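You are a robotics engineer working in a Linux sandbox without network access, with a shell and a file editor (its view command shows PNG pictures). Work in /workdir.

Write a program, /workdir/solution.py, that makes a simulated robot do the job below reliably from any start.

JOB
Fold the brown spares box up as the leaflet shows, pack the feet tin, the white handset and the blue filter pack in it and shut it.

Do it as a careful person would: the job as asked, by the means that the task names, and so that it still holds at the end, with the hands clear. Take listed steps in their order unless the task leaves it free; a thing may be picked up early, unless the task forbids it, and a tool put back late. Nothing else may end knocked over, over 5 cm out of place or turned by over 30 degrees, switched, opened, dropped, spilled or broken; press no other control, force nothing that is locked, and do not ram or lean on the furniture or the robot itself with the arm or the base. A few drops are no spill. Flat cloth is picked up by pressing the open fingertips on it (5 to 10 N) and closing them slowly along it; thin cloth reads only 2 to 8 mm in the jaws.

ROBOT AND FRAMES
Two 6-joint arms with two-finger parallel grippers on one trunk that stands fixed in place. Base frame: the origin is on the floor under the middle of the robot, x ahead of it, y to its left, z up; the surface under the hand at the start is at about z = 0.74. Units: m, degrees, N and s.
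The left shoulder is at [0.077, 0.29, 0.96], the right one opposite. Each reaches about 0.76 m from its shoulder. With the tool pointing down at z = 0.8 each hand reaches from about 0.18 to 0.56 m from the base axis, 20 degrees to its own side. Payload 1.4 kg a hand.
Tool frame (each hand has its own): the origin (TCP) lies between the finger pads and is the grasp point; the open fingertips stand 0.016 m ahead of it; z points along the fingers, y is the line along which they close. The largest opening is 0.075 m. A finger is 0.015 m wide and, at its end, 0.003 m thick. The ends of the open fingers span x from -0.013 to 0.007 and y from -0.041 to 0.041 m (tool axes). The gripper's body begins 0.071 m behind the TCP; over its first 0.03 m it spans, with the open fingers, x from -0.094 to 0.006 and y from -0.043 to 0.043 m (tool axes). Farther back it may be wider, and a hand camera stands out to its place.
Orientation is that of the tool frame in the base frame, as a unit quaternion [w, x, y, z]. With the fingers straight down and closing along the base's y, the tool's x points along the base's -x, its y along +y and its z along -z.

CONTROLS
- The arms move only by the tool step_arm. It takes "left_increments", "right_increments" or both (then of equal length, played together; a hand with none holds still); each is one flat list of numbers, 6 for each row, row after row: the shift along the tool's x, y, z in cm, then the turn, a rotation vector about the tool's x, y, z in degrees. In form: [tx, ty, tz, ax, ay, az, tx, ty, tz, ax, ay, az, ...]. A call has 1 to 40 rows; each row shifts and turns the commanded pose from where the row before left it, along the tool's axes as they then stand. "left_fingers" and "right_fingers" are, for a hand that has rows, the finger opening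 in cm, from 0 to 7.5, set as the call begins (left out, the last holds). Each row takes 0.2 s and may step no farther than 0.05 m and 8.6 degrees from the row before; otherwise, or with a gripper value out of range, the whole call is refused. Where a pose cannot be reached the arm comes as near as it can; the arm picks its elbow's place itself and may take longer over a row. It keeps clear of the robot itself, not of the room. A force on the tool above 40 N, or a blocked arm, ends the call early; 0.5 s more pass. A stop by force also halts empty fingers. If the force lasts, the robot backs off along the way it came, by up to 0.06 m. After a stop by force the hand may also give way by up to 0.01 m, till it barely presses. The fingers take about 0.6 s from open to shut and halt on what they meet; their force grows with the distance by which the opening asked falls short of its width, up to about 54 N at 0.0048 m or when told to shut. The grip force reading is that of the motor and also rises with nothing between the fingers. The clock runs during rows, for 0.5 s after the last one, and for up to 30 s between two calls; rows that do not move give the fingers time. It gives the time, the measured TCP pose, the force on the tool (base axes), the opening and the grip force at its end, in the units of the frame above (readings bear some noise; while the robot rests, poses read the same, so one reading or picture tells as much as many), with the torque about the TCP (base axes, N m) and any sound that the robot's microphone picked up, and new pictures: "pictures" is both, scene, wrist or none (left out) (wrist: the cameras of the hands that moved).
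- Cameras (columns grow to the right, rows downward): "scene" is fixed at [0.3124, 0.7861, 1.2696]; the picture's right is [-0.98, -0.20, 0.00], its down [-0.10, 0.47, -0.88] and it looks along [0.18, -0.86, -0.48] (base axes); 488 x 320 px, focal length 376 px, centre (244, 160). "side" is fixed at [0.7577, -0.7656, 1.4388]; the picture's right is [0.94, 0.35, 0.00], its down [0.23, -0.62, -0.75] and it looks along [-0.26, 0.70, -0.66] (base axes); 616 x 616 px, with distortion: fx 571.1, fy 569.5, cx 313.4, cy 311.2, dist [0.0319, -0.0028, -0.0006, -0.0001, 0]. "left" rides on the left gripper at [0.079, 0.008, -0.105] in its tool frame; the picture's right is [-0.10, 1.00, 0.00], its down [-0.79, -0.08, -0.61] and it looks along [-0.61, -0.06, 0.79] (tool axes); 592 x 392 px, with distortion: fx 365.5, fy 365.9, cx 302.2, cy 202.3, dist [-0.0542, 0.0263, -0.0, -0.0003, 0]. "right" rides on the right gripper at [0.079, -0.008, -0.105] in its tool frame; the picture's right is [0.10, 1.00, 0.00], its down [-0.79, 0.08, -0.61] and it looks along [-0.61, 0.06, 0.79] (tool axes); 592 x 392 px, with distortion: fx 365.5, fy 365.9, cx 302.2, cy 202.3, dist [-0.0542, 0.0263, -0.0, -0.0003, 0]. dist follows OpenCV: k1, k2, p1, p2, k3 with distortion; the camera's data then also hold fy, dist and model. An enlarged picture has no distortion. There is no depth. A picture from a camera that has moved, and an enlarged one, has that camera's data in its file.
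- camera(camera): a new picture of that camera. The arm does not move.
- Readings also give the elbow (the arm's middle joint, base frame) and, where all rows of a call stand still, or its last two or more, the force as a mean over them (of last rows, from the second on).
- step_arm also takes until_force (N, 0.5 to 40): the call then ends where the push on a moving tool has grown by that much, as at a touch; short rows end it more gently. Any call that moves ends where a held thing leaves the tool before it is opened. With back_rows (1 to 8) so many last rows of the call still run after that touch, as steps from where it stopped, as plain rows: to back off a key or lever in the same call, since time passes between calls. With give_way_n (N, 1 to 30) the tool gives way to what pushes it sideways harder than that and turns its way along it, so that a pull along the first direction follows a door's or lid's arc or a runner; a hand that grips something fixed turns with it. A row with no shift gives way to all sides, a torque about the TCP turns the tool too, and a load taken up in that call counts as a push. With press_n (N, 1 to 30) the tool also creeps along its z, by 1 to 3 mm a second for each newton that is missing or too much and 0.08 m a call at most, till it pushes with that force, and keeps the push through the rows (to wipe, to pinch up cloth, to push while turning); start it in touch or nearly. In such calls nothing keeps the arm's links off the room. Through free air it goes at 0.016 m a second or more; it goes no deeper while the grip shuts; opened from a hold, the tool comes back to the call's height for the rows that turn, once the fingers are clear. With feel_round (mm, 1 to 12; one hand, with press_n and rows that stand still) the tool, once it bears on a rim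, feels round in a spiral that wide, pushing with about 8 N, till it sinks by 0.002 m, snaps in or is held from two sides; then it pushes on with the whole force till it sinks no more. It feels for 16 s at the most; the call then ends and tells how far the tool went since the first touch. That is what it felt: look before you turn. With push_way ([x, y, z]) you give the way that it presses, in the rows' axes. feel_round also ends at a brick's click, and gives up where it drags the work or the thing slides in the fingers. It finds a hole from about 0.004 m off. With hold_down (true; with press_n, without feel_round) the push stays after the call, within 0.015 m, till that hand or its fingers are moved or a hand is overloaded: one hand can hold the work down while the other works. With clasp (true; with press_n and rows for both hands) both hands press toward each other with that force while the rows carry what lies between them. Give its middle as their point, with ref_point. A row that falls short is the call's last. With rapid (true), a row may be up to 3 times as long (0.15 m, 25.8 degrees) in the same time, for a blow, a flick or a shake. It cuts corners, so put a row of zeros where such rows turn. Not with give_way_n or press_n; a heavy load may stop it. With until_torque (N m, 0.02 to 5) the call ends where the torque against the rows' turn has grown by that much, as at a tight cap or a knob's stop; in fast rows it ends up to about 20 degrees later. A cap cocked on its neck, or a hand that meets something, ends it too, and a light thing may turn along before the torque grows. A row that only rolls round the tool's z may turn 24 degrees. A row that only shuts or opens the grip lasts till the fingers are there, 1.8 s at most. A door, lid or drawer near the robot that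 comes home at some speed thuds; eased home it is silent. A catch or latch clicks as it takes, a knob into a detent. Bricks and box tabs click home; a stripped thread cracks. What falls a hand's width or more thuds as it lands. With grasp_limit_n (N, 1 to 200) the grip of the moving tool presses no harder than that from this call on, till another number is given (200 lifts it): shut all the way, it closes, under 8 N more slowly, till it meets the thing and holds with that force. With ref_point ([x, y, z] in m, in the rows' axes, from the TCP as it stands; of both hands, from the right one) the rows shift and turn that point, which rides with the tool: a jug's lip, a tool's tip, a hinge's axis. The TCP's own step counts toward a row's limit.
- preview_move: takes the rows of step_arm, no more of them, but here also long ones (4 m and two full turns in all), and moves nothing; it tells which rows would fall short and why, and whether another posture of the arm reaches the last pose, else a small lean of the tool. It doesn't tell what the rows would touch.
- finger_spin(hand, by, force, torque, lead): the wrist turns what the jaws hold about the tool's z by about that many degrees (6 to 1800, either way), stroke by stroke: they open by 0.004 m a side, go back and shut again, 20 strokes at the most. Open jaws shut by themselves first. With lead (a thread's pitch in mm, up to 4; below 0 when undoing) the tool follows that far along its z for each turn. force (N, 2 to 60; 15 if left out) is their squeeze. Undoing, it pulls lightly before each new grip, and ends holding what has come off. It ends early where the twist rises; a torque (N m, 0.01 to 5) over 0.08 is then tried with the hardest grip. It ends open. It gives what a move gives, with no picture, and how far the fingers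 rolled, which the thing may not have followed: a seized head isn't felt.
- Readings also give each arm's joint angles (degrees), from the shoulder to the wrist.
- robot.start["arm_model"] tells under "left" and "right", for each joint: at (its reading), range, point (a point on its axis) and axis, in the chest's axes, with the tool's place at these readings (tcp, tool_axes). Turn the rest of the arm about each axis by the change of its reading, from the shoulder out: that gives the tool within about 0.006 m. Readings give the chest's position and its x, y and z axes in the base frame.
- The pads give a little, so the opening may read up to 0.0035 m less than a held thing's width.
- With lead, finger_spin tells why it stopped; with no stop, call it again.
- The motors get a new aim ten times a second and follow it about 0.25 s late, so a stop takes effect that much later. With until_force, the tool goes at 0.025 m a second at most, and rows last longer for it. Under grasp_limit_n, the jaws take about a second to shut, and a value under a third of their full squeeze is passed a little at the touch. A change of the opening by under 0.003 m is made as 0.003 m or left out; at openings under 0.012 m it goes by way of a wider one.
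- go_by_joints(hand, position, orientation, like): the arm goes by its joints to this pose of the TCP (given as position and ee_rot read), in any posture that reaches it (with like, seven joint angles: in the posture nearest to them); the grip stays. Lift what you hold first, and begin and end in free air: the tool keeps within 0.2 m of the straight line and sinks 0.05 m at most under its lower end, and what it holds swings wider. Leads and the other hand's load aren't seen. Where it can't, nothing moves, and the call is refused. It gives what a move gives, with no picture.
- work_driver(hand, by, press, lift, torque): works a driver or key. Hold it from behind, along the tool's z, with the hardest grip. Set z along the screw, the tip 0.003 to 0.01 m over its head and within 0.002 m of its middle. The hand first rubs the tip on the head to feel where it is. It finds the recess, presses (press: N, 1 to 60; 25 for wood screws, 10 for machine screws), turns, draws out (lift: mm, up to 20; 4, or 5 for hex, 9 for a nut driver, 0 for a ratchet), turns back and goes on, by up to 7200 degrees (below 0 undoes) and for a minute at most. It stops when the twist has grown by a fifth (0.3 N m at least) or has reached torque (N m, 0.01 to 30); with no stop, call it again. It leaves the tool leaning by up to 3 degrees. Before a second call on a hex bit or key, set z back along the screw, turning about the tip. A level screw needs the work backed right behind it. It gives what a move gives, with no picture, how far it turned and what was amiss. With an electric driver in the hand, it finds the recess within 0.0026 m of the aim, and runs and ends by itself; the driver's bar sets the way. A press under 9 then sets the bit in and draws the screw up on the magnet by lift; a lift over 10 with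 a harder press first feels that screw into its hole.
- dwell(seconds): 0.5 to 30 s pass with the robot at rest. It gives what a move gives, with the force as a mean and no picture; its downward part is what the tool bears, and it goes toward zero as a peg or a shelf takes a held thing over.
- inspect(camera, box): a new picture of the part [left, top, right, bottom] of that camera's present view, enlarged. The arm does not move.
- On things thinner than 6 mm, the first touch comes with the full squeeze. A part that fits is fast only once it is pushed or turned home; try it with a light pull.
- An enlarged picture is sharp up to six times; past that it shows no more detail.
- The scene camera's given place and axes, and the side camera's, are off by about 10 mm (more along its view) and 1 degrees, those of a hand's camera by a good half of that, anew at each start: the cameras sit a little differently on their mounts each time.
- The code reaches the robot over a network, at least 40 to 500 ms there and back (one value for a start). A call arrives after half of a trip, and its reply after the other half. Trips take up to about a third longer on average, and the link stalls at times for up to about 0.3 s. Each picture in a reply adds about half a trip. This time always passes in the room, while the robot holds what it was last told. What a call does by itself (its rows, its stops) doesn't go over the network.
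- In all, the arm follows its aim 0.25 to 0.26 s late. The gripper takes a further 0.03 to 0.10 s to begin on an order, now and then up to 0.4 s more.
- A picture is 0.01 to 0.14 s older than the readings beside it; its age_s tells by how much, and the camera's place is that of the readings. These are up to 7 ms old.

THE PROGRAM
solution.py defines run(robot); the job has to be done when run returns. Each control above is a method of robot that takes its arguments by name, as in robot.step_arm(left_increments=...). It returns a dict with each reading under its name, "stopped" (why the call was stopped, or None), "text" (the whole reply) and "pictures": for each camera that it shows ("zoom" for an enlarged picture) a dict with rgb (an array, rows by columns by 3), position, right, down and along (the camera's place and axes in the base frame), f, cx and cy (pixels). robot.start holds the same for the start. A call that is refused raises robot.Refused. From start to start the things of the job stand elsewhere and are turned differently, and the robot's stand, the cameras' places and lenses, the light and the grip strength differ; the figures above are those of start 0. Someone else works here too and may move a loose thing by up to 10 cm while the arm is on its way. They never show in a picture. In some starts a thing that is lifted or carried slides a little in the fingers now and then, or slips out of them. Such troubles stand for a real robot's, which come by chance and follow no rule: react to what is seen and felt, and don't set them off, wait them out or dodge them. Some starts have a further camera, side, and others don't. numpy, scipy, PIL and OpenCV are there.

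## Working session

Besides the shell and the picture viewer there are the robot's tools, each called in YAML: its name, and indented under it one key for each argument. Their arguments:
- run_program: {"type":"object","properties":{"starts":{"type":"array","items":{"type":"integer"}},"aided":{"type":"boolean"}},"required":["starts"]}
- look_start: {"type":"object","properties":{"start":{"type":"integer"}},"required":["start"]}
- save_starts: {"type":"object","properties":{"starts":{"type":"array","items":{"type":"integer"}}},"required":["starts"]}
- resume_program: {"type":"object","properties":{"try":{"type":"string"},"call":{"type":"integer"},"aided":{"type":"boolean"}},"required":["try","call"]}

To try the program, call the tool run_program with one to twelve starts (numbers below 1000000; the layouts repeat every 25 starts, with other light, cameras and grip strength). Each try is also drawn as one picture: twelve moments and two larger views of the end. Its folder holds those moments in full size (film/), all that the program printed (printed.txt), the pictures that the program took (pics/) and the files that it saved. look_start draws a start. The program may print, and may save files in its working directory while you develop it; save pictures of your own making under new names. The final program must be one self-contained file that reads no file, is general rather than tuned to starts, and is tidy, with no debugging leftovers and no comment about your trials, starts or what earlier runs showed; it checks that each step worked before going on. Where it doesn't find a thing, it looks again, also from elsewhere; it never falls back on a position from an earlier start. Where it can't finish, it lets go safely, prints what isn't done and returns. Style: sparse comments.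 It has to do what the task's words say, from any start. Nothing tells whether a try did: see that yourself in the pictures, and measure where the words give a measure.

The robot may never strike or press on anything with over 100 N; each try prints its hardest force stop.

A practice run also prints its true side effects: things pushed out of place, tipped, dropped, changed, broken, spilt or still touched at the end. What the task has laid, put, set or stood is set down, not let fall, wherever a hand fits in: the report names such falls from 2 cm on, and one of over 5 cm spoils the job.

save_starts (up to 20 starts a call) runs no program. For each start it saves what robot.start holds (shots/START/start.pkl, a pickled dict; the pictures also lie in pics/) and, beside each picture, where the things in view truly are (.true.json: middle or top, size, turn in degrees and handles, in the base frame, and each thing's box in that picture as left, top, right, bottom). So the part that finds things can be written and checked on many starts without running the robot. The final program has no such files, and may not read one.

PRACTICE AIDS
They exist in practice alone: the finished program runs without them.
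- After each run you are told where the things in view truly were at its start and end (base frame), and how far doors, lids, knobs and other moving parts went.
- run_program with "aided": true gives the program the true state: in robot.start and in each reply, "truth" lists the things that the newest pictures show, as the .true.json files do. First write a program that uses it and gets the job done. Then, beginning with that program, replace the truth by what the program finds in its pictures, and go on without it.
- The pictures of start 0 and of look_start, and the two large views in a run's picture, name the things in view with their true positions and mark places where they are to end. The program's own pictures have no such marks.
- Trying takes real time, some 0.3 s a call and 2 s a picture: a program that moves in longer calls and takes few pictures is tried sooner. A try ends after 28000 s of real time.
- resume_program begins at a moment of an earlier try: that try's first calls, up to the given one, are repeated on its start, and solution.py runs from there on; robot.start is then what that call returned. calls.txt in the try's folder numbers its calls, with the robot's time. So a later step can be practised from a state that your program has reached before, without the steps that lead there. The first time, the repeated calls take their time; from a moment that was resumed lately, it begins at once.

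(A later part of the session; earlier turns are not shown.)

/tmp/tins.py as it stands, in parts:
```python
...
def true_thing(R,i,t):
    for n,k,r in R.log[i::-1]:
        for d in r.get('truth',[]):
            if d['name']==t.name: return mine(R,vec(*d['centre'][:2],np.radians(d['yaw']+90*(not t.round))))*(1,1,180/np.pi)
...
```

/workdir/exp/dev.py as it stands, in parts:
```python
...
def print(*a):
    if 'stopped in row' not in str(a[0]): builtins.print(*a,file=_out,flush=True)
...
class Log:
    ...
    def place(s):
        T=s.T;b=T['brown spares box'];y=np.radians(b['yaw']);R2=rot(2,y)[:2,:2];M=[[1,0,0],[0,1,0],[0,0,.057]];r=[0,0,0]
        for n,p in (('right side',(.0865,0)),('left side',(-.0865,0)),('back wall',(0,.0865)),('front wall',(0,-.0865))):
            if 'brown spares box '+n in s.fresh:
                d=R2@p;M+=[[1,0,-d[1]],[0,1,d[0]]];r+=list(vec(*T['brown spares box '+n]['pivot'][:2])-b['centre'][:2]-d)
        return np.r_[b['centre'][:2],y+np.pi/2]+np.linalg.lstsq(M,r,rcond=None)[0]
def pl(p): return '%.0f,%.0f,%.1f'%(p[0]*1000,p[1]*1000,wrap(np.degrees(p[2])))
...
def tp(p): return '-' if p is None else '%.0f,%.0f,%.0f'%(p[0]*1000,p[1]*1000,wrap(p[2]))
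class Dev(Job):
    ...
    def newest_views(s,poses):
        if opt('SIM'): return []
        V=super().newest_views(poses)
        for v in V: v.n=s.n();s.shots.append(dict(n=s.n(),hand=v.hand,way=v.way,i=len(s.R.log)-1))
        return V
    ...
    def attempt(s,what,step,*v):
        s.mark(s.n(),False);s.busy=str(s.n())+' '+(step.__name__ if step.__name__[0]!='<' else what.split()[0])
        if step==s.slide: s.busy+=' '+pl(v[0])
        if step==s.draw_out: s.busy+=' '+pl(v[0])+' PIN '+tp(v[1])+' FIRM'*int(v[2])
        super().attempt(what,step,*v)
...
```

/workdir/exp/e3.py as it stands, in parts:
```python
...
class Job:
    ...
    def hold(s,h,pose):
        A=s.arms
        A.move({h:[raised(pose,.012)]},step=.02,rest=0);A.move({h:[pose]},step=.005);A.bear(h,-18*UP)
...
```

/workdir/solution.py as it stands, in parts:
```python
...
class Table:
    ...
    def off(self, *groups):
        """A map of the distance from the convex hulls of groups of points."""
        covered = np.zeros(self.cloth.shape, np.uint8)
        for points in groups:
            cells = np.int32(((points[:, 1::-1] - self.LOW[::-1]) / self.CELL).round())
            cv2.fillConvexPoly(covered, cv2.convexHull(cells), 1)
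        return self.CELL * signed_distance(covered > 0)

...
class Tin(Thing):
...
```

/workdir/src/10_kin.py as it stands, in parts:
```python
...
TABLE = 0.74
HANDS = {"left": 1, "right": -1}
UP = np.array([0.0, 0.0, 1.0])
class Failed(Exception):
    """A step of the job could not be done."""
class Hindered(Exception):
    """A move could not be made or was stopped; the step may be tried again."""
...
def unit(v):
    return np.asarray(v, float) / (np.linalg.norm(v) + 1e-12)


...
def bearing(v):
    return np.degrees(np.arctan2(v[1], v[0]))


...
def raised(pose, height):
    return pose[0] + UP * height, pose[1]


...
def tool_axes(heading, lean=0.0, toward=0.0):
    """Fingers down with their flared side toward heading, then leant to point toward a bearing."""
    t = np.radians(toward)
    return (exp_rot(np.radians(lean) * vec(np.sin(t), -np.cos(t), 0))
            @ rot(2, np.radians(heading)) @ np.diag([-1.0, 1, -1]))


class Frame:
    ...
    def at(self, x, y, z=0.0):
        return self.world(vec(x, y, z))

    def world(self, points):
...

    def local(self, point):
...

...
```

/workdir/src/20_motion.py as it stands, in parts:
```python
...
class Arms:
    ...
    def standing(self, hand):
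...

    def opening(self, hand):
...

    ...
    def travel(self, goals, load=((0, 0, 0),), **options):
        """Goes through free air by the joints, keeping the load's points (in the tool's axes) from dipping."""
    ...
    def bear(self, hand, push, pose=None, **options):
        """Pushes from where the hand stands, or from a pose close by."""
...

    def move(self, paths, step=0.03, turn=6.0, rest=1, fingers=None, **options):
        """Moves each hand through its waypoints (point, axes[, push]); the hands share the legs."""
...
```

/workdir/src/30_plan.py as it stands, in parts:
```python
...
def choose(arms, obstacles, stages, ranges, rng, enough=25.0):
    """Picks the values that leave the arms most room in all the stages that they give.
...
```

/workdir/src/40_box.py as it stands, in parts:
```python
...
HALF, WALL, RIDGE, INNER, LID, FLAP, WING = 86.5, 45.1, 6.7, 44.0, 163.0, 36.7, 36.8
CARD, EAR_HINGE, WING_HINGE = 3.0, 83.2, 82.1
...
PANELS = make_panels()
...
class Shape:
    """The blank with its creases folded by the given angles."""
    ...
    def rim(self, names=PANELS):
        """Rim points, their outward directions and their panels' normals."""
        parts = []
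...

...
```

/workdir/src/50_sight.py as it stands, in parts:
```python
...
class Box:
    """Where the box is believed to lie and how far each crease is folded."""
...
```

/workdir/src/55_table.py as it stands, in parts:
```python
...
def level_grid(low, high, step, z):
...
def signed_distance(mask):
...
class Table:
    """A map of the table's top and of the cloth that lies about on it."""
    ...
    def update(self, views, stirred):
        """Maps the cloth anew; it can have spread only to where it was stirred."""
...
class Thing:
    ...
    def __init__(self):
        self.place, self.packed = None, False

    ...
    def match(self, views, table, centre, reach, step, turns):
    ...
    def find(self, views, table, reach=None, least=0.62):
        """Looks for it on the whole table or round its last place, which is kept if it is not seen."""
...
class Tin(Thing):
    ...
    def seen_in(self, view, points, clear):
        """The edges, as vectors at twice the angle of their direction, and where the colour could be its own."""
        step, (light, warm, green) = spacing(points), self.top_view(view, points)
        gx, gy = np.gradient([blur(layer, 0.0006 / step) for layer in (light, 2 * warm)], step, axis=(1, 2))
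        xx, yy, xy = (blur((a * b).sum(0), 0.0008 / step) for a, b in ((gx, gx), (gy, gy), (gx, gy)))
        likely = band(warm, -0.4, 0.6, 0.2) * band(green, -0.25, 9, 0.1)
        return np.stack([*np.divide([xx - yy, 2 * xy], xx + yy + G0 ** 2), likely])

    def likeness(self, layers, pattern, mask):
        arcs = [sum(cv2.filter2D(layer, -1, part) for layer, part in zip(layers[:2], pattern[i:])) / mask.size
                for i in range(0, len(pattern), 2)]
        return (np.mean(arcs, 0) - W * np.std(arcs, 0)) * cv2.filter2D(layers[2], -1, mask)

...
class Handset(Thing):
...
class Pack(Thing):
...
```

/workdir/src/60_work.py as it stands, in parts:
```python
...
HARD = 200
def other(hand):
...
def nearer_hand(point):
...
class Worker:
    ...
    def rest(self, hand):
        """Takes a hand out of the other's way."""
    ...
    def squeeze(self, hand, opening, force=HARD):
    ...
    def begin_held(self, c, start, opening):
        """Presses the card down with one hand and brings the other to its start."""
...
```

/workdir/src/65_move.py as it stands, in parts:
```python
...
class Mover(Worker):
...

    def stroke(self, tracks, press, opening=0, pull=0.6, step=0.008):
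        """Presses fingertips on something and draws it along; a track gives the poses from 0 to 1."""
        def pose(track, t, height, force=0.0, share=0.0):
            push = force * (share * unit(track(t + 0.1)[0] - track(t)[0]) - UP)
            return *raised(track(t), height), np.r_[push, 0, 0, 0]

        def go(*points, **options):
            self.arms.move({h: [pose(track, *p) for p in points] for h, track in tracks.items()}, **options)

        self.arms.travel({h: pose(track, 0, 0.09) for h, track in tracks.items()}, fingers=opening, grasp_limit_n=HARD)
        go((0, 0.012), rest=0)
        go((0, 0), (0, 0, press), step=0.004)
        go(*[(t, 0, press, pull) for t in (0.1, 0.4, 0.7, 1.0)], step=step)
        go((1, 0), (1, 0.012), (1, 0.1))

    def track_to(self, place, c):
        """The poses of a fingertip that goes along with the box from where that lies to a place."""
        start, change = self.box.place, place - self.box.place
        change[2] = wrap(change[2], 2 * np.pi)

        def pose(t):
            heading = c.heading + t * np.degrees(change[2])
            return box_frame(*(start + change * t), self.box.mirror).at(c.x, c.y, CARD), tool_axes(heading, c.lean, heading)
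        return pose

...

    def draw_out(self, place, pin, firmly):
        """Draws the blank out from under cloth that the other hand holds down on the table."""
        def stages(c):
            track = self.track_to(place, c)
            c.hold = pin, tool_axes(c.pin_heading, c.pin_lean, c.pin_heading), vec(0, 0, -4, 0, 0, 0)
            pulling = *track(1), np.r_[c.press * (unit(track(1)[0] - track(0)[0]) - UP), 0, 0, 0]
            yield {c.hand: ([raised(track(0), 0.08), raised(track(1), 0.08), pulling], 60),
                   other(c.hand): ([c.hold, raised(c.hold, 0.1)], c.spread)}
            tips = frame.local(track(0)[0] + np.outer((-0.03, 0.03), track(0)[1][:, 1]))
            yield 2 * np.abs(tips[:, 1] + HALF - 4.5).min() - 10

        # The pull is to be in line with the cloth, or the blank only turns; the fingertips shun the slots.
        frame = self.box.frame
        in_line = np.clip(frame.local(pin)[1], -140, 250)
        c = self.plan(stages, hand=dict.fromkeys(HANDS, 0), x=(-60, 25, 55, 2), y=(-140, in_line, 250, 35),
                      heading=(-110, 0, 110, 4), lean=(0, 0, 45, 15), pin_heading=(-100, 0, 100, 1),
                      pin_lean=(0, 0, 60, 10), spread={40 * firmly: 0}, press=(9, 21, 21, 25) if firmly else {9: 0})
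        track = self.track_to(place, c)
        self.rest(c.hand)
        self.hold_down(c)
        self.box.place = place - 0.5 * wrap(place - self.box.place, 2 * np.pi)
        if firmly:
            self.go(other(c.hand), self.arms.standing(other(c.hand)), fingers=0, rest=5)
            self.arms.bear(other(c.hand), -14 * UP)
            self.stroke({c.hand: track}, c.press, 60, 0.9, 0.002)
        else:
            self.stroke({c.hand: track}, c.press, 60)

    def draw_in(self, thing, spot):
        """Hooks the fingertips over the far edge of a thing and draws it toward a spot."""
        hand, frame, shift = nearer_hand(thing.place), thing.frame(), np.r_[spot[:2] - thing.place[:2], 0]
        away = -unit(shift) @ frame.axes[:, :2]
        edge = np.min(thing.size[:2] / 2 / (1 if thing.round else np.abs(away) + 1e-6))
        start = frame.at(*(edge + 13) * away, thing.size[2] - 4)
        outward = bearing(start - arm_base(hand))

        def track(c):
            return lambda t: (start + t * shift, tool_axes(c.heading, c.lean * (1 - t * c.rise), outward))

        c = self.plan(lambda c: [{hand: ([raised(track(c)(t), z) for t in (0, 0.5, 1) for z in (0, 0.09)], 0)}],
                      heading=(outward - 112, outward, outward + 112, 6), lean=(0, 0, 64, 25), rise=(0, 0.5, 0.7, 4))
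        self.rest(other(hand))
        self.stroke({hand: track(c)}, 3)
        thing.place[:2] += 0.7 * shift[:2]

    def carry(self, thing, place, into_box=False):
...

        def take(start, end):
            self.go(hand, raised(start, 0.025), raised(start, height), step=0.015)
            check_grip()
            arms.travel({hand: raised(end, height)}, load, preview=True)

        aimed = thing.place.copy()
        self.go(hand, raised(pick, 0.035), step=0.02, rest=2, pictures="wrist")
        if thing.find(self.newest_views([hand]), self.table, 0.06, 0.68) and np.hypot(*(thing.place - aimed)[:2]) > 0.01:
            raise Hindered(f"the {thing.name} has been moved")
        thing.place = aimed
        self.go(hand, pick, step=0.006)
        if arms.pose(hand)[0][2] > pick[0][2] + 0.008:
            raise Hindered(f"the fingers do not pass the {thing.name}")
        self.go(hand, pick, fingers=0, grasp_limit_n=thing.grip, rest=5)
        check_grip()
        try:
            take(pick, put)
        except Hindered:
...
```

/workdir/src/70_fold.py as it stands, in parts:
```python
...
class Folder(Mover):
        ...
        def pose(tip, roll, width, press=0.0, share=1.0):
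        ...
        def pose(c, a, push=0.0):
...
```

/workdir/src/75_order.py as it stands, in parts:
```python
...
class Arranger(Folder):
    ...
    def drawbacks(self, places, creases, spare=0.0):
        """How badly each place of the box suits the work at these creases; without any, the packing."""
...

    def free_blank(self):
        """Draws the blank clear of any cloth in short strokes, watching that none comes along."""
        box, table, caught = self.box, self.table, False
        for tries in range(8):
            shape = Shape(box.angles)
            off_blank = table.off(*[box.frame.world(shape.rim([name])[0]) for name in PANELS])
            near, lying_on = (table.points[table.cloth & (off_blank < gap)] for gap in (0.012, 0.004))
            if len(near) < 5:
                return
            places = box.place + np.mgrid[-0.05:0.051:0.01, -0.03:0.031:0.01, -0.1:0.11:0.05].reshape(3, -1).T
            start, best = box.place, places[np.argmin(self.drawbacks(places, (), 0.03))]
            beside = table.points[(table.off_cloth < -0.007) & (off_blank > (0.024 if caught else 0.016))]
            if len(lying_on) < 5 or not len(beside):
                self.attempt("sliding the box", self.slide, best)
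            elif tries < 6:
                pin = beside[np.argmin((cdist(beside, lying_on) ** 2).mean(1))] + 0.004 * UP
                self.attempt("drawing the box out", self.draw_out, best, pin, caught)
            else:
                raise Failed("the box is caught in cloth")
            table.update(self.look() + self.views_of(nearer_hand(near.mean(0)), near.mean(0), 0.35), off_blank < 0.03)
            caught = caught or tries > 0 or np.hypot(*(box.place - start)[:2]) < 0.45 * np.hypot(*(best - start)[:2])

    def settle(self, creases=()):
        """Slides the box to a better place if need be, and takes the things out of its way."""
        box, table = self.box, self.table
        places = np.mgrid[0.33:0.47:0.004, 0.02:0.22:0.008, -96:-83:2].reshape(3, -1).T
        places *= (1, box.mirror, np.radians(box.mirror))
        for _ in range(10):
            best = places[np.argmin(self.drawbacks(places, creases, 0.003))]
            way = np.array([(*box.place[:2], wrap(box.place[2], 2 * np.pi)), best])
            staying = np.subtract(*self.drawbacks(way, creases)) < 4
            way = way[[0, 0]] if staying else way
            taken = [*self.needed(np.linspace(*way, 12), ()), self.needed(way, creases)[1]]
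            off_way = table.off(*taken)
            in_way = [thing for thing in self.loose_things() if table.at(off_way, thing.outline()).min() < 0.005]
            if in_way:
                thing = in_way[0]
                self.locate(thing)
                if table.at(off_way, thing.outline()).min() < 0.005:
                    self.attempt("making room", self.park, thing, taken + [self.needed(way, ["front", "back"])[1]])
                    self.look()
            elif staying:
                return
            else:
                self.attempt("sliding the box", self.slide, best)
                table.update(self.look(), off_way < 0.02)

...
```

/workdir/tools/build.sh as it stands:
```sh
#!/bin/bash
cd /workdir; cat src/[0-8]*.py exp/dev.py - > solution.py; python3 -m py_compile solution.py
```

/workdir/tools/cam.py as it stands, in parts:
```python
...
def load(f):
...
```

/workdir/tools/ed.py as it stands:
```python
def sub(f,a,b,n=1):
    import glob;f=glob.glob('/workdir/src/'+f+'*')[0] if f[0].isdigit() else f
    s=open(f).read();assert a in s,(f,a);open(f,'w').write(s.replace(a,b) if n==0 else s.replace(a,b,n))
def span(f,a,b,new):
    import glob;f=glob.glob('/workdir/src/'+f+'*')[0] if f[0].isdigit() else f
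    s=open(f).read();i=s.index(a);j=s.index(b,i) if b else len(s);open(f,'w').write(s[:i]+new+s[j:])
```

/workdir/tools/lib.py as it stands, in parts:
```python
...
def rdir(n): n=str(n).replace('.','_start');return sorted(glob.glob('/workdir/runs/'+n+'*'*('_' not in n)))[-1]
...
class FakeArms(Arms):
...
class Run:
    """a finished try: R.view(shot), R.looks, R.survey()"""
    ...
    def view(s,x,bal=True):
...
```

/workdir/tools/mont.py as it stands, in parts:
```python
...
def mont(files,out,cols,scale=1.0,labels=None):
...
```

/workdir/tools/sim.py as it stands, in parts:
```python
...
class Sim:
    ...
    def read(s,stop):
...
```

```bash
cd /workdir; python3 - <<'E'
exec(open('tools/ed.py').read())
sub('55','xx + yy + G0 ** 2','xx + yy + 8 ** 2')
sub('55','- W * np.std','- 0.6 * np.std')
E
cat > /tmp/h.py <<'E'
exec(open('/tmp/tins.py').read().split("if __name__")[0])
R=Run(sys.argv[1]);a,b=map(int,sys.argv[2:4]);t={'h':Handset,'t':Tin,'p':Pack}[sys.argv[4]]();A=R.arms;ims=[];L=[]
for i in range(a,b+1):
    n,k,r=R.log[i];A.reading=r;o=[]
    for h in HANDS:
        if h+'_increments' in k:
            A.way[h]=np.zeros(6);p,M=A.pose(h);o.append('%s %s z%s w%.0f F%s'%(h[0],(1000*(p-TABLE*UP)).round(),M[:,2].round(1),A.opening(h),np.round(r[h+'_force'])))
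    print(i,n[:4],*o,(true_thing(R,i,t)*(1000,1000,1)).round() if 'truth' in r and any(d['name']==t.name for d in r['truth']) else '')
for s in R.shots:
    if a<=s['i']<=b and (len(sys.argv)<6 or str(s['i'])+s['hand'][0] in sys.argv[5:]): ims.append(R.view(s).rgb);L.append('%d %s'%(s['i'],s['hand']))
mont(ims,'view/a.png',4,.6,L)
E
python3 /tmp/h.py 063.122 706 729 h
```

```text
706 step r [ 330. -352.  190.] z[-0. -0. -1.] w75 F[ 2. -0.  1.] [535. 377. 199.]
707 step l [394. 125. 138.] z[-0. -0. -1.] w75 F[-3.  1. -1.] [535. 377. 199.]
708 step l [483. 373. 136.] z[ 0.  0. -1.] w75 F[-5. -0. -1.] [535. 377. 199.]
709 step l [500. 373. 100.] z[ 0.1 -0.  -1. ] w75 F[ 4.  1. -0.] [535. 377. 199.]
710 step l [532. 375.  39.] z[ 0.1 -0.1 -1. ] w75 F[-4. -1.  0.] [573. 449. 199.]
711 step l [534. 375.  17.] z[ 0.1 -0.1 -1. ] w75 F[ 1.  1. 11.] [573. 449. 199.]
712 step l [534. 377.  19.] z[ 0.1 -0.1 -1. ] w75 F[-0. -1.  3.] [573. 449. 199.]
713 step l [534. 377.  19.] z[ 0.1 -0.1 -1. ] w75 F[-1. -0.  1.] [573. 449. 199.]
714 step l [539. 380. 102.] z[ 0.2 -0.  -1. ] w75 F[ 1. -1. -0.] [573. 449. 199.]
715 step l [425. 250. 192.] z[ 0. -0. -1.] w75 F[ 4. -1.  1.] r [361. -64. 192.] z[ 0.  0. -1.] w75 F[-3. -3. -2.] [573. 449. 199.]
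716 step l [378. 336. 192.] z[-0.  0. -1.] w75 F[ 4.  0. -0.] r [ 386. -220.  192.] z[ 0. -0. -1.] w75 F[ 3.  1. -1.] [573. 449. 199.]
717 go_b [573. 449. 199.]
718 go_b [573. 449. 199.]
719 step r [ 331. -353.  191.] z[-0. -0. -1.] w75 F[ 2. -0.  1.] [573. 449. 199.]
720 step l [480. 370. 139.] z[ 0.  0. -1.] w75 F[-5. -0. -0.] [573. 449. 199.]
721 step l [544. 231. 165.] z[ 0.2 -0.  -1. ] w75 F[-1. -1.  0.] [573. 449. 199.]
722 step l [538. 400. 166.] z[ 0.2  0.1 -1. ] w75 F[2. 0. 1.] [573. 449. 199.]
723 step l [307. 393. 193.] z[ 0.  0. -1.] w75 F[3. 0. 0.] [573. 449. 199.]
724 step l [351. 136. 192.] z[ 0. -0. -1.] w75 F[-2.  3. -1.] [573. 449. 199.]
725 step l [328. 351. 189.] z[-0.  0. -1.] w75 F[ 2. -1.  2.] [573. 449. 199.]
726 step r [ 539. -235.  174.] z[ 0.2  0.  -1. ] w75 F[-5. -1. -2.] [573. 449. 199.]
727 step r [ 541. -402.  167.] z[ 0.2 -0.  -1. ] w75 F[-2.  0.  0.] [573. 449. 199.]
728 step r [ 308. -393.  192.] z[-0. -0. -1.] w75 F[ 2. -0.  1.] [573. 449. 199.]
729 step r [ 349. -136.  193.] z[-0.  0. -1.] w75 F[-3. -2. -1.] [573. 449. 199.]
```

View /workdir/view/a.png

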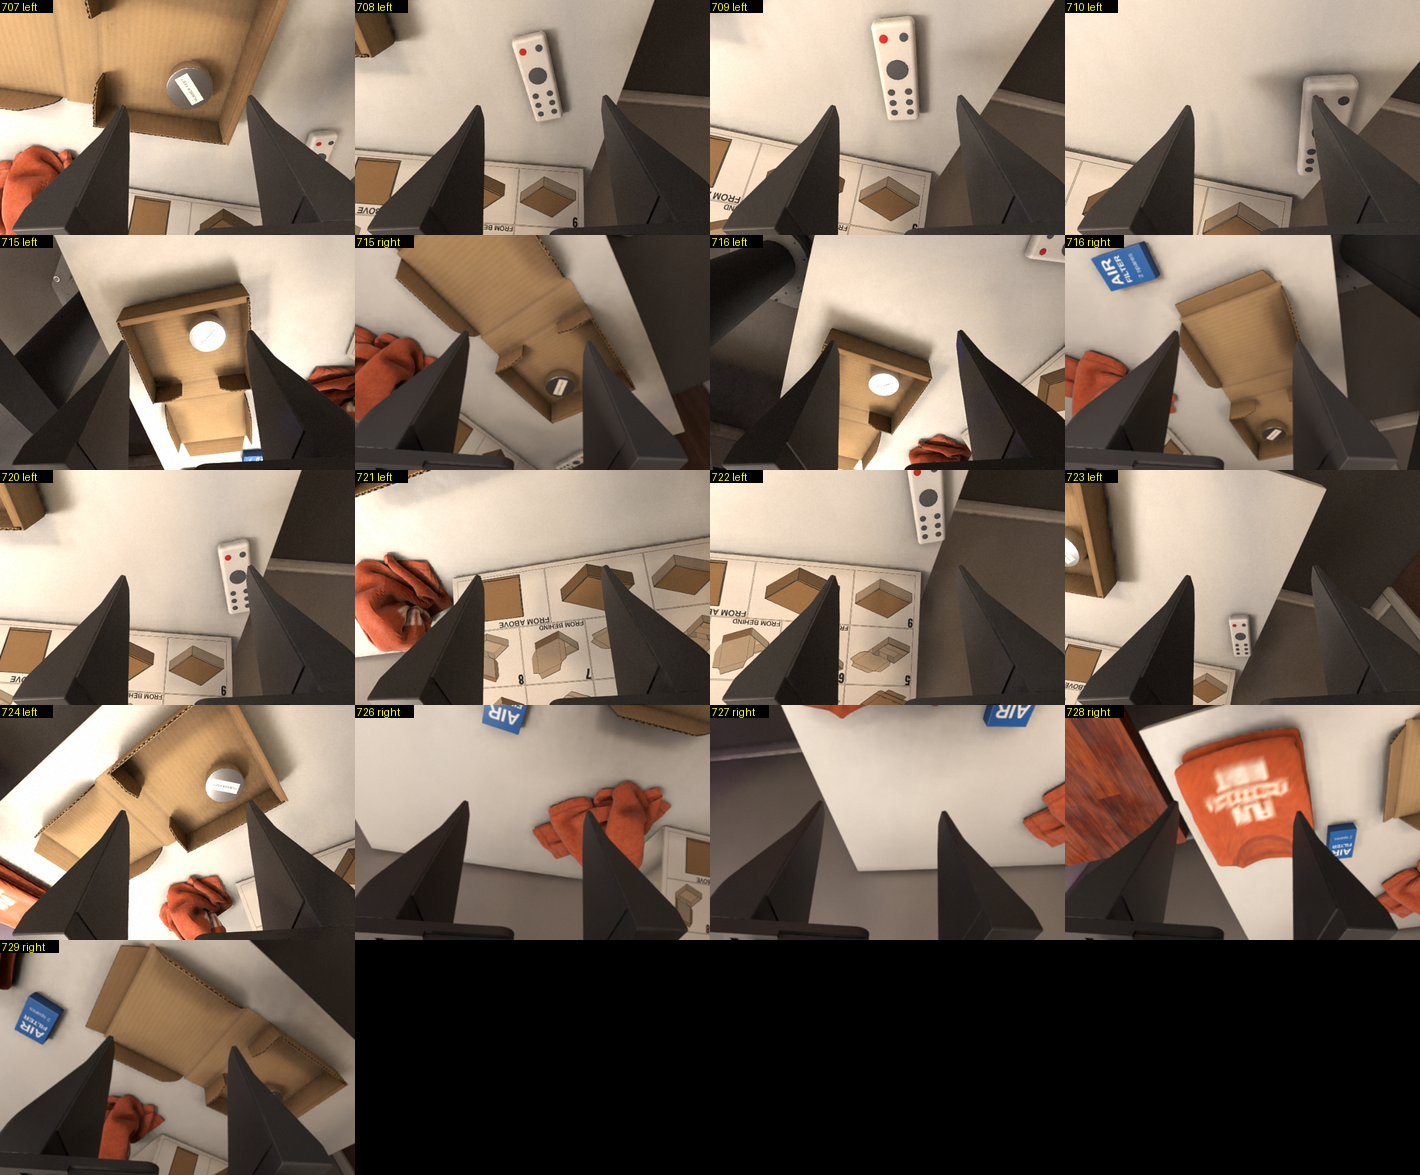

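```bash
cd /workdir; cat > /tmp/lo.py <<'E'
exec(open('/tmp/tins.py').read().split("if __name__")[0])
T0=SimpleNamespace(inland=None,at=lambda f,q:1+0*q[...,0])
for n in sys.argv[1:]:
    R=Run(n);o=[]
    for s0,s in zip(R.shots,R.shots[1:]):
        R.arms.reading=R.log[s['i']][2];R.arms.way[s['hand']]=s['way'];P,M=R.arms.pose(s['hand'])
        if P[2]-TABLE>.06: continue
        t=min((Tin(),Handset(),Pack()),key=lambda t:np.hypot(*(true_thing(R,s0['i'],t)[:2]-P[:2])));p=true_thing(R,s0['i'],t)
        for x in (s0,s):
            sc,q=t.match([R.view(x)],T0,p[:2],.01,.001,p[2]+np.r_[-3,0,3,177,180,183]);o.append('%s%d:%.2f(%.0f)'%(t.name.split()[-1][:4],x['n'],sc,-1 if q is None else 1000*np.hypot(*(q-p)[:2])))
    print(n,*o)
E
OMP_NUM_THREADS=1 python3 /tmp/lo.py 063.122 063.25 063.40 063.45
```

```text
063.122 pack17:0.96(1) pack18:0.96(1) tin669:0.00(-1) tin670:0.00(-1) hand709:0.93(1) hand710:0.18(10) hand731:0.90(2) hand732:0.70(2) pack750:0.96(0) pack751:0.95(0)
063.25 tin298:0.06(5) tin299:0.10(5) tin693:0.20(6) tin694:0.07(5) hand711:0.87(7) hand712:0.81(8) pack740:0.83(0) pack741:0.95(1)
063.40 tin371:0.00(-1) tin372:0.00(-1) tin531:0.00(-1) tin532:0.00(-1) tin993:0.70(2) tin994:0.74(2) hand1011:0.92(0) hand1012:0.92(1) pack1030:0.95(4) pack1031:0.79(1)
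063.45 hand201:0.91(0) hand202:0.90(0)
```

```bash
cd /workdir; sed -i 's/p\[2\]+np.r_\[-3,0,3,177,180,183\]/[0] if t.round else p[2]+np.r_[-3,0,3,177,180,183]/' /tmp/lo.py; OMP_NUM_THREADS=1 python3 /tmp/lo.py 063.122 063.25 063.40 063.45; cut -c1-170 runs/063_start40/out.txt | sed -n '5,200p' | grep -vE "^ +plan" | cut -c1-110
```

```text
063.122 pack17:0.96(1) pack18:0.96(1) tin669:0.97(2) tin670:0.97(2) hand709:0.93(1) hand710:0.18(10) hand731:0.90(2) hand732:0.70(2) pack750:0.96(0) pack751:0.95(0)
063.25 tin298:0.83(1) tin299:0.80(2) tin693:0.76(1) tin694:0.87(1) hand711:0.87(7) hand712:0.81(8) pack740:0.83(0) pack741:0.95(1)
063.40 tin371:0.96(4) tin372:0.97(3) tin531:0.82(3) tin532:0.84(3) tin993:0.81(3) tin994:0.88(2) hand1011:0.92(0) hand1012:0.92(1) pack1030:0.95(4) pack1031:0.79(1)
063.45 hand201:0.91(0) hand202:0.90(0)
32 slide 398,68,-90.0 > at=398,66,-90.9   
41 raising > at=399,66,-91.0 sF=-2   
58 raising > at=399,66,-91.2 sF=8   
77 raising > at=398,66,-91.1 sF=15 !sF=20  
96 raising > at=398,66,-91.2 sF=21 !sF=25  
113 raising > at=399,66,-91.3 sF=44   
130 raising > at=401,66,-91.5 sF=69   
148 raising > at=399,66,-91.4 sN=3   
165 raising > at=397,67,-91.3 sN=15   
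182 raising > sN=30   
199 raising > at=396,66,-91.2 sN=60   
219 setting > at=396,66,-91.1 sF=82 eFf=-1 eFb=1   
240 setting > sF=94 eFf=-30 eFb=-31   
266 setting > at=396,67,-91.1 sN=88 eNf=-23 eNb=-25   
== sides 288 16min
288 turning > at=396,68,-91.5 sN=78 eNb=89   
304 turning > at=396,68,-91.4 sF=83 eFb=81 !eFb=85  
320 turning > eFb=89   
336 turning > sN=74 eNf=88   
352 turning > sF=78 eFf=85   
== ears 368 20min
370 park > at=395,68,-91.4  tin=397,364,74!393,361,82 
385 lift > at=396,71,-91.4 inner=7   
403 lift > at=396,75,-91.5 inner=9 !ridge=5  
422 lift > at=396,80,-91.5 inner=12 !inner=6  
442 lift > at=396,83,-91.6 inner=17 !inner=10  
459 lift > at=396,86,-91.5 !inner=12  
477 lift > at=396,89,-91.5 inner=23 !inner=15  
496 setting > sN=89   
512 setting > sF=94   
530 park > at=396,88,-91.6  tin=396,388,81 
545 crease > at=397,89,-91.8 front=22 ridge=41 !ridge=46  
   heard click, click
573 roll_front > front=89 ridge=100 inner=88 !ridge=90 !eFf=90  
612 spread_sides > at=396,89,-91.4 front=90 ridge=90 inner=90 sN=90 eNf=90 sF=90 eFf=90   
== front 627 30min
627 folding > at=397,89,-91.2 wF=-2   
644 folding > at=398,89,-91.0   
662 folding > at=400,88,-90.4   
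681 folding > at=401,88,-90.0 wF=5   
700 folding > at=402,88,-89.7 wF=19 !wF=24  
717 folding > at=404,88,-89.5 wF=39   
736 folding > at=406,88,-89.1 wF=82   
   STOP [('pinch', 1535)] +765  the force on the tool passed its limit at 43 N (the
755 folding > at=405,91,-92.2 wF=92   
777 folding > at=404,91,-92.3 wN=-2   
794 folding > at=401,91,-92.8 wN=-1   
812 folding > at=399,90,-93.2   
831 folding > at=396,90,-93.7   
849 folding > at=395,90,-93.8 wN=2   
868 folding > at=393,90,-94.3 wN=10 !wN=15  
888 folding > at=392,90,-94.3 wN=28 !wN=32  
905 folding > at=391,90,-94.4 wN=75   
926 folding > at=390,90,-94.4 wN=85   
947 folding > at=390,88,-94.4 flap=17   
966 folding > at=389,85,-94.4 flap=38   
== creased 986 42min
966 folding > at=390,85,-94.5 eNb=90 eFb=96 !eFb=91  
992 fetch > at=389,85,-94.4  tin=421,108,45 
1010 fetch >   hand=383,37,174 
1029 fetch > at=384,86,-94.7  pack=343,118,87 
== packed 1046 45min
1046 raise_back_wall > eNb=91 eFb=90   
1046 raise_back_wall > at=384,88,-96.0 back=26 flap=49   
1069 shut_lid > at=386,98,-95.6 back=94 lid=85 flap=70 !back=87 !lid=93 !flap=87 tin=418,119,44 hand=379,49,17
== shut 1099 48min
end 15:15 16:04 1099 cpu 144 at=385,99,-95.3 front=89 ridge=90 inner=89 back=87 lid=93 flap=87 sN=89 wN=88 eNf
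```

```bash
cd /workdir; python3 - <<'E'
exec(open('tools/ed.py').read())
sub('65','''        if thing.find(self.newest_views([hand]), self.table, 0.06, 0.68) and np.hypot(*(thing.place - aimed)[:2]) > 0.01:
            raise Hindered(f"the {thing.name} has been moved")
''','''        if not thing.find(self.newest_views([hand]), self.table, 0.005, 0.45) and thing.doubts < 3:
            thing.doubts += 1
            raise Hindered(f"the {thing.name} is no longer between the fingers")
''')
sub('55','self.place, self.packed = None, False','self.place, self.packed, self.doubts = None, False, 0')
E
for a in 627 644 662 681 700 777 794 812 831 849 868; do echo "-- $a"; python3 tools/calls.py 063.40 $((a+3)) $((a+9)) "left lid wing" "right lid wing" | cut -c1-100; done
```

```text
-- 627
630 r -93.1,226.8,0.5 ln2,3 w67.8 g0 F-3,-1,0 0 0 
631 r -91.1,227.4,-2.9 ln3,3 w67.7 g0 F-0,-0,20 0 0 
632 r -87.7,227.7,-3.7 ln3,2 w58.9(51) g15 F-4,-2,21 0 0 
633 r -77.9,228.0,8.3 ln-26,2 w48.6(48) g0 F1,1,25 0 0 
634 r -87.2,229.0,7.9 ln-18,3 w57.1(57) g0 F2,1,20 0 0 
635 r -92.9,228.5,3.7 ln-8,2 w65.8(66) g0 F2,1,18 0 0 
636 r -98.3,228.4,-0.4 ln0,3 w74.7(75) g0 F4,1,8 0 0 
-- 644
647 r -94.1,226.0,0.8 ln3,2 w68.6 g0 F-4,-2,0 0 0 
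648 r -92.4,226.4,-2.3 ln4,2 w68.5 g0 F0,-0,20 0 0 
649 r -91.1,226.6,-3.6 ln3,2 w54.6(50) g4 F-4,-3,21 0 0 
650 r -91.1,226.3,-3.4 ln3,2 w52.8(49) g16 F-4,-1,20 0 0 
651 r -82.1,227.4,7.2 ln-26,1 w44.8(44) g0 F1,2,24 0 0 
652 r -91.9,228.2,7.3 ln-18,3 w54.2(55) g0 F3,1,20 0 0 
653 r -98.6,227.9,3.5 ln-8,3 w65.0(65) g0 F1,1,19 0 0 
-- 662
665 r -95.9,239.5,0.7 ln4,-3 w69.0 g0 F0,-0,1 0 0 
666 r -95.9,243.5,-1.9 ln4,-2 w68.6 g0 F2,-0,20 0 0 
667 r -97.6,243.2,-4.1 ln3,-2 w56.2(46) g5 F-3,-0,21 0 0 
668 r -96.0,243.6,-4.0 ln3,-2 w50.2(50) g5 F-1,0,20 0 0 
669 r -96.1,243.6,-3.8 ln3,-2 w48.6(44) g15 F-3,-1,20 0 0 
670 r -85.3,244.0,5.6 ln-26,-3 w39.7(41) g0 F4,2,27 0 0 
671 r -97.9,244.0,7.2 ln-17,-3 w51.4(51) g0 F4,2,21 0 0 
-- 681
684 r -94.9,224.9,1.7 ln5,2 w68.0 g0 F-6,-1,1 0 0 
685 r -93.8,226.1,-1.5 ln5,2 w67.7 g0 F3,1,18 0 0 
686 r -99.6,225.4,-3.4 ln3,2 w49.0(48) g4 F-4,-1,20 0 0 
687 r -99.2,225.1,-3.1 ln4,2 w44.0(43) g4 F-2,-0,20 0 0 
688 r -98.8,225.3,-3.1 ln4,2 w41.8(38) g20 F-4,-0,18 0 0 
689 r -91.0,226.0,4.5 ln-26,2 w34.1(35) g0 F1,1,25 6 0 
690 r -102.9,227.2,6.3 ln-18,3 w47.7(48) g0 F2,1,19 6 0 
-- 700
703 r -94.3,224.3,1.4 ln2,2 w68.0 g0 F-4,-1,-0 6 0 
704 r -92.1,225.4,-3.1 ln3,2 w68.0 g0 F2,1,19 6 0 
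705 r -89.1,224.2,-3.0 ln3,2 w57.3(50) g19 F-4,-1,21 10 0 
706 r -82.0,225.0,8.1 ln-26,1 w47.8(46) g4 F-0,0,24 55 0 
707 r -91.5,226.1,8.0 ln-18,3 w56.3(57) g0 F3,1,20 24 0 
708 r -97.7,225.8,4.0 ln-9,3 w65.9(66) g0 F1,1,18 24 0 
709 r -103.3,225.7,-0.2 ln-1,2 w74.9(75) g0 F3,1,8 24 0 
-- 777
780 r 94.3,240.4,1.2 ln-2,-4 w68.6 g0 F2,1,1 90 0 
781 r 96.5,240.0,-0.5 ln-2,-4 w68.6 g0 F2,1,17 90 0 
782 r 92.0,240.4,-0.8 ln-2,-3 w57.0(49) g14 F2,1,19 90 0 
783 r 82.3,239.6,10.7 ln27,-3 w45.1(47) g0 F-1,-1,24 90 0 
784 r 89.7,238.6,9.7 ln18,-3 w54.9(55) g0 F-1,-1,15 90 0 
785 r 96.3,239.2,6.0 ln9,-4 w64.6(65) g0 F-2,-2,16 90 0 
786 r 101.5,238.9,1.8 ln1,-4 w74.6(75) g0 F-2,-2,7 90 0 
-- 794
797 r 95.3,235.5,0.4 ln-3,-3 w68.6 g1 F3,2,4 90 0 
798 r 97.7,235.5,-0.1 ln-2,-3 w68.3 g0 F-2,-1,17 90 0 
799 r 96.6,236.2,-0.7 ln-2,-3 w57.0(49) g4 F2,1,21 90 0 
800 r 96.3,236.3,-0.7 ln-2,-3 w54.6(51) g19 F3,0,19 90 0 
801 r 88.4,235.8,11.0 ln28,-4 w46.2(45) g0 F-0,-1,24 90 0 
802 r 96.0,234.9,9.8 ln18,-3 w55.8(56) g0 F-2,-1,14 90 0 
803 r 102.7,235.3,6.0 ln9,-4 w65.8(65) g0 F-1,-1,15 90 0 
-- 812
815 r 95.6,234.5,0.7 ln-4,-1 w67.8 g1 F4,1,4 90 0 
816 r 98.6,233.8,-0.2 ln-3,-1 w67.4 g0 F-2,0,19 90 0 
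817 r 99.0,234.7,-0.9 ln-3,-1 w54.6(47) g5 F1,0,20 90 0 
818 r 98.1,234.5,-1.0 ln-3,-1 w50.9(49) g12 F2,0,20 90 0 
819 r 98.1,234.5,-1.0 ln-3,-1 w50.6(45) g15 F3,0,22 90 0 
820 r 89.9,234.0,9.4 ln27,-1 w41.3(42) g0 F-1,0,24 90 1 
821 r 97.8,233.1,9.2 ln18,-1 w52.0(53) g0 F-2,-2,14 90 1 
-- 831
834 r 96.2,227.4,1.1 ln-5,1 w67.8 g1 F4,1,6 90 1 
835 r 99.1,226.6,0.3 ln-4,1 w67.4 g0 F-2,1,19 90 1 
836 r 101.9,227.4,-0.9 ln-3,1 w47.2(46) g6 F1,0,20 90 1 
837 r 101.1,227.3,-1.1 ln-3,1 w44.2(41) g16 F2,-0,22 90 1 
838 r 94.0,226.8,8.3 ln27,1 w35.2(37) g0 F-2,-1,23 90 1 
839 r 102.3,226.2,8.5 ln18,1 w47.8(48) g0 F-3,-1,14 90 1 
840 r 110.7,226.6,5.8 ln9,0 w61.8(62) g0 F-2,-1,15 90 1 
-- 849
852 r 94.4,221.5,0.8 ln-2,3 w67.5 g0 F2,2,2 90 1 
853 r 96.7,220.5,-0.5 ln-1,3 w67.7 g0 F0,1,18 90 1 
854 r 94.8,221.1,-0.5 ln-2,3 w51.4(48) g13 F4,-1,21 90 2 
855 r 97.2,221.0,-0.2 ln-1,3 w46.9(45) g9 F1,-2,17 90 3 
856 r 97.8,221.2,-0.1 ln-1,3 w45.1(41) g18 F2,-1,20 90 3 
857 r 91.8,220.7,9.3 ln27,3 w39.0(38) g0 F-1,-1,24 90 4 
858 r 100.0,220.3,9.2 ln18,3 w50.7(51) g0 F-2,-2,14 90 4 
-- 868
871 r 94.3,221.9,0.7 ln-3,4 w67.5 g0 F1,2,1 90 4 
872 r 97.1,220.7,-0.8 ln-2,4 w67.4 g0 F-1,1,18 90 4 
873 r 97.4,221.0,-0.6 ln-2,4 w49.8(47) g12 F3,-1,16 90 9 
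874 r 99.3,221.5,-0.4 ln-1,4 w46.2(44) g11 F3,2,19 90 10 
875 r 101.2,221.1,0.1 ln-1,4 w41.8(40) g9 F2,0,17 90 11 
876 r 103.3,221.1,0.3 ln-0,4 w37.3(36) g10 F2,-0,20 90 11 
877 r 101.0,221.1,8.3 ln28,4 w33.6(31) g13 F-0,-1,24 90 41 
```

```bash
cd /workdir; cp -r src old/src_063b; python3 - <<'E'
exec(open('tools/ed.py').read())
span('65','''    def draw_out(''','''    def draw_in(''','''    def tug(self, snag, spot):
        """Pinches cloth at a spot and pulls it off the blank, which the other hand holds in line with the snag."""
        arms, frame = self.arms, self.box.frame
        outward, abreast = np.clip(bearing(spot - frame.at(0, frame.local(spot)[1])), -50, 50), frame.local(snag)[1]

        def pinch(c, distance=0.0, height=0.0, pull=0.0):
            return (spot + distance * c.away + height * UP, tool_axes(c.cloth_heading, c.cloth_lean, c.cloth_heading),
                    np.r_[pull * c.away, 0, 0, 0])

        def stages(c):
            c.hold = frame.at(c.x, c.y, CARD - 1), tool_axes(c.heading, c.lean, c.heading), np.r_[-25 * UP, 0, 0, 0]
            c.away = unit((snag - c.hold[0]) * (1, 1, 0))
            braced = *c.hold[:2], c.hold[2] - np.r_[10 * c.away, 0, 0, 0]
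            yield {c.hand: ([pinch(c, 0, 0.09), pinch(c), pinch(c, 0.04, 0.008, 15)], 45),
                   other(c.hand): ([raised(c.hold, 0.1), braced], c.spread)}
            tips = frame.local(c.hold[0] + np.outer((-0.03, 0.03), c.hold[1][:, 1]))
            yield 2 * np.abs(tips[:, 1] + HALF - 4.5).min() - 10  # The fingertips would catch in the slots.

        c = self.plan(stages, 0, hand=dict.fromkeys(HANDS, 0), spread={60: 0}, x=(-50, 20, 60, 2),
                      y=(max(abreast - 190, -140), np.clip(abreast, -140, 250), min(abreast + 190, 250), 15),
                      heading=(-110, 0, 110, 2), lean=(0, 0, 40, 10),
                      cloth_heading=(outward - 70, outward, outward + 70, 6), cloth_lean=(0, 0, 58, 6))
        hand = c.hand
        self.rest(hand)
        self.begin_held(c, pinch(c, 0, 0.09), 45)
        self.go(hand, pinch(c, 0, 0.015), step=0.02, rest=0)
        self.go(hand, pinch(c), step=0.005)
        arms.bear(hand, -6 * UP)
        self.go(hand, arms.standing(hand), fingers=0, rest=5)
        if arms.opening(hand) < 1:
            raise Hindered("the jaws missed the cloth")
        arms.bear(other(hand), c.hold[2][:3] - 10 * c.away)
        for distance, pull in ((0.02, 2), (0.035, 6), (0.04, 11), (0.04, 16), (0.04, 21), (0.04, 26)):
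            self.go(hand, pinch(c, distance, 0.008, pull), step=0.006, rest=2)
            if (arms.pose(hand)[0] - spot) @ c.away > 0.05:
                break
        self.go(hand, pinch(c, 0.04, 0.008), step=0.012)
        self.squeeze(hand, 45)
        self.go(hand, pinch(c, 0.035, 0.04), pinch(c, 0.02, 0.11), step=0.02, rest=0)

''')
span('65','''    def stroke(self''','''    def track_to''','''    def stroke(self, tracks, press):
        """Presses fingertips on something and draws it along; a track gives the poses from 0 to 1."""
        def pose(track, t, height, force=0.0, share=0.0):
            push = force * (share * unit(track(t + 0.1)[0] - track(t)[0]) - UP)
            return *raised(track(t), height), np.r_[push, 0, 0, 0]

        def go(*points, **options):
            self.arms.move({h: [pose(track, *p) for p in points] for h, track in tracks.items()}, **options)

        self.arms.travel({h: pose(track, 0, 0.09) for h, track in tracks.items()}, fingers=0, grasp_limit_n=HARD)
        go((0, 0.012), rest=0)
        go((0, 0), (0, 0, press), step=0.004)
        go(*[(t, 0, press, 0.6) for t in (0.1, 0.4, 0.7, 1.0)], step=0.008)
        go((1, 0), (1, 0.012), (1, 0.1))

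''')
span('75','''    def free_blank(self):''','''    def settle''','''    def free_blank(self):
        """Parts the blank from any cloth in short strokes; cloth that comes along is pulled off."""
        box, table, slid = self.box, self.table, False
        for tries in range(10):
            shape = Shape(box.angles)
            off_blank = table.off(*[box.frame.world(shape.rim([name])[0]) for name in PANELS])
            near, lying_on = (table.points[table.cloth & (off_blank < gap)] for gap in (0.012, 0.004))
            if len(near) < 5:
                return
            places = box.place + np.mgrid[-0.04:0.041:0.01, -0.02:0.021:0.01, -0.1:0.11:0.05].reshape(3, -1).T
            beside = table.points[(table.off_cloth < -0.005) & (off_blank > 0.014)]
            caught = slid or len(lying_on) >= 5 and (tries > 0 or box.place[0] < 0.4)
            slid = not (caught and len(beside))
            if slid:
                self.attempt("sliding the box", self.slide, places[np.argmin(self.drawbacks(places, (), 0.03))])
            else:
                depths = table.at(off_blank, near)
                snag = near[depths < depths.min() + 0.012].mean(0)
                spot = beside[np.argmin(np.linalg.norm(beside - snag, axis=1))] + 0.003 * UP
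                self.attempt("pulling cloth off the box", self.tug, snag, spot)
            table.update(self.look() + self.views_of(nearer_hand(near.mean(0)), near.mean(0), 0.35), off_blank < 0.03)
        if len(lying_on) >= 5:
            raise Failed("getting the cloth off the box")

''')
sub('exp/dev.py',"if step==s.draw_out: s.busy+=' '+pl(v[0])+' PIN '+tp(v[1])+' FIRM'*int(v[2])","if step==s.tug: s.busy+=' '+tp(v[0])+' at '+tp(v[1])")
E
cat > /tmp/p.py <<'E'
exec(open('/workdir/tools/lib.py').read())
import zlib
class Stop(Exception): pass
class T(Job):
    def __init__(s,n,k):
        m=pickle.loads(zlib.decompress(pickle.load(open(rdir(n)+'/marks.pkl','rb'))[k]))
        s.arms=FakeArms(m['arms']['cal']);s.box=Box();s.box.__dict__.update(m['box']);s.things=s.tin,_,_=Tin(),Handset(),Pack()
        for t,p in zip(s.things,m['things']): t.place=p
        edge,top,cloth=m['table'];t=s.table=Table.__new__(Table);t.points=level_grid(t.LOW,t.HIGH,t.CELL,TABLE);t.edge=edge
        t.inland=t.CELL*signed_distance(~top);t.cloth=cloth;t.update([],False);s.rng=np.random.default_rng(0);s.retries=0;s.n=0
    def plan(s,stages,least=-10,**r):
        c=choose(s.arms,s.table.heaps,stages,r,s.rng);print('   ',*[f'{k}={v:.0f}' if isinstance(v,float) else v for k,v in vars(c).items() if isinstance(v,(float,str,int))]);raise Stop
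    def look(s,*a): return []
    def views_of(s,*a): return []
    def attempt(s,what,step,*v):
        if step==s.slide: print('   slide',s.box.place*(1000,1000,57.3),v[0]*(1000,1000,57.3));return
        print('  ',what,s.box.place*(1000,1000,57.3),[s.box.frame.local(x).round() for x in v])
        for _ in range(2):
            try: step(*v)
            except Stop: pass
        raise Stop
for n in sys.argv[1:]:
    print(n);n,k=n.split(':')
    try: T(n,int(k)).free_blank()
    except Stop: pass
E
OMP_NUM_THREADS=1 python3 /tmp/p.py 063.25:33 063.27:33 063.27:50 063.60:15 063.40:15 063.44:32 063.45:15
```

```text
063.25:33
   slide [442.09 -32.86 -66.57] [402.09 -12.86 -72.3 ]
   pulling cloth off the box [442.09 -32.86 -66.57] [array([-118.,  195.,   -0.]), array([-136.,  192.,    3.])]
    right 60 x=44 y=32 heading=62 lean=0 cloth_heading=22 cloth_lean=39 room=26
    right 60 x=11 y=31 heading=1 lean=17 cloth_heading=35 cloth_lean=41 room=25
063.27:33
   slide [459.95 -76.07 -65.73] [419.95 -66.07 -71.46]
   pulling cloth off the box [459.95 -76.07 -65.73] [array([-107.,  133.,   -0.]), array([-124.,  149.,    3.])]
    right 60 x=31 y=-0 heading=-39 lean=23 cloth_heading=39 cloth_lean=37 room=26
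    right 60 x=18 y=-20 heading=-17 lean=17 cloth_heading=44 cloth_lean=37 room=25
063.27:50
   slide [437.24 -63.13 -66.29] [397.24 -43.13 -72.02]
   pulling cloth off the box [437.24 -63.13 -66.29] [array([-114.,  118.,    0.]), array([-139.,  129.,    3.])]
    right 60 x=17 y=-30 heading=63 lean=0 cloth_heading=25 cloth_lean=32 room=25
    right 60 x=14 y=-21 heading=-24 lean=22 cloth_heading=38 cloth_lean=33 room=25
063.60:15
   pulling cloth off the box [327.79 -69.07  96.88] [array([-130.,  -22.,   -0.]), array([-148.,  -26.,    3.])]
    left 60 x=8 y=-123 heading=-38 lean=0 cloth_heading=-20 cloth_lean=26 room=25
    right 60 x=-13 y=115 heading=42 lean=0 cloth_heading=29 cloth_lean=12 room=26
063.40:15
   slide [433.75  -8.99 -92.67] [393.75  11.01 -89.8 ]
   pulling cloth off the box [433.75  -8.99 -92.67] [array([-137.,   70.,   -0.]), array([-147.,   70.,    3.])]
    right 60 x=45 y=-29 heading=-13 lean=13 cloth_heading=19 cloth_lean=26 room=25
    right 60 x=42 y=-26 heading=58 lean=0 cloth_heading=13 cloth_lean=27 room=26
063.44:32
   pulling cloth off the box [396.26  99.2  -61.58] [array([-122.,  208.,   -0.]), array([-137.,  209.,    3.])]
    right 60 x=13 y=61 heading=49 lean=0 cloth_heading=41 cloth_lean=40 room=25
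    right 60 x=7 y=83 heading=-54 lean=21 cloth_heading=52 cloth_lean=44 room=25
063.45:15
   pulling cloth off the box [313.55 -92.26 105.63] [array([-126., -113.,   -0.]), array([-146., -112.,    3.])]
    right 60 x=-35 y=18 heading=-94 lean=24 cloth_heading=15 cloth_lean=17 room=25
    right 60 x=-5 y=-23 heading=-79 lean=33 cloth_heading=49 cloth_lean=18 room=26
```

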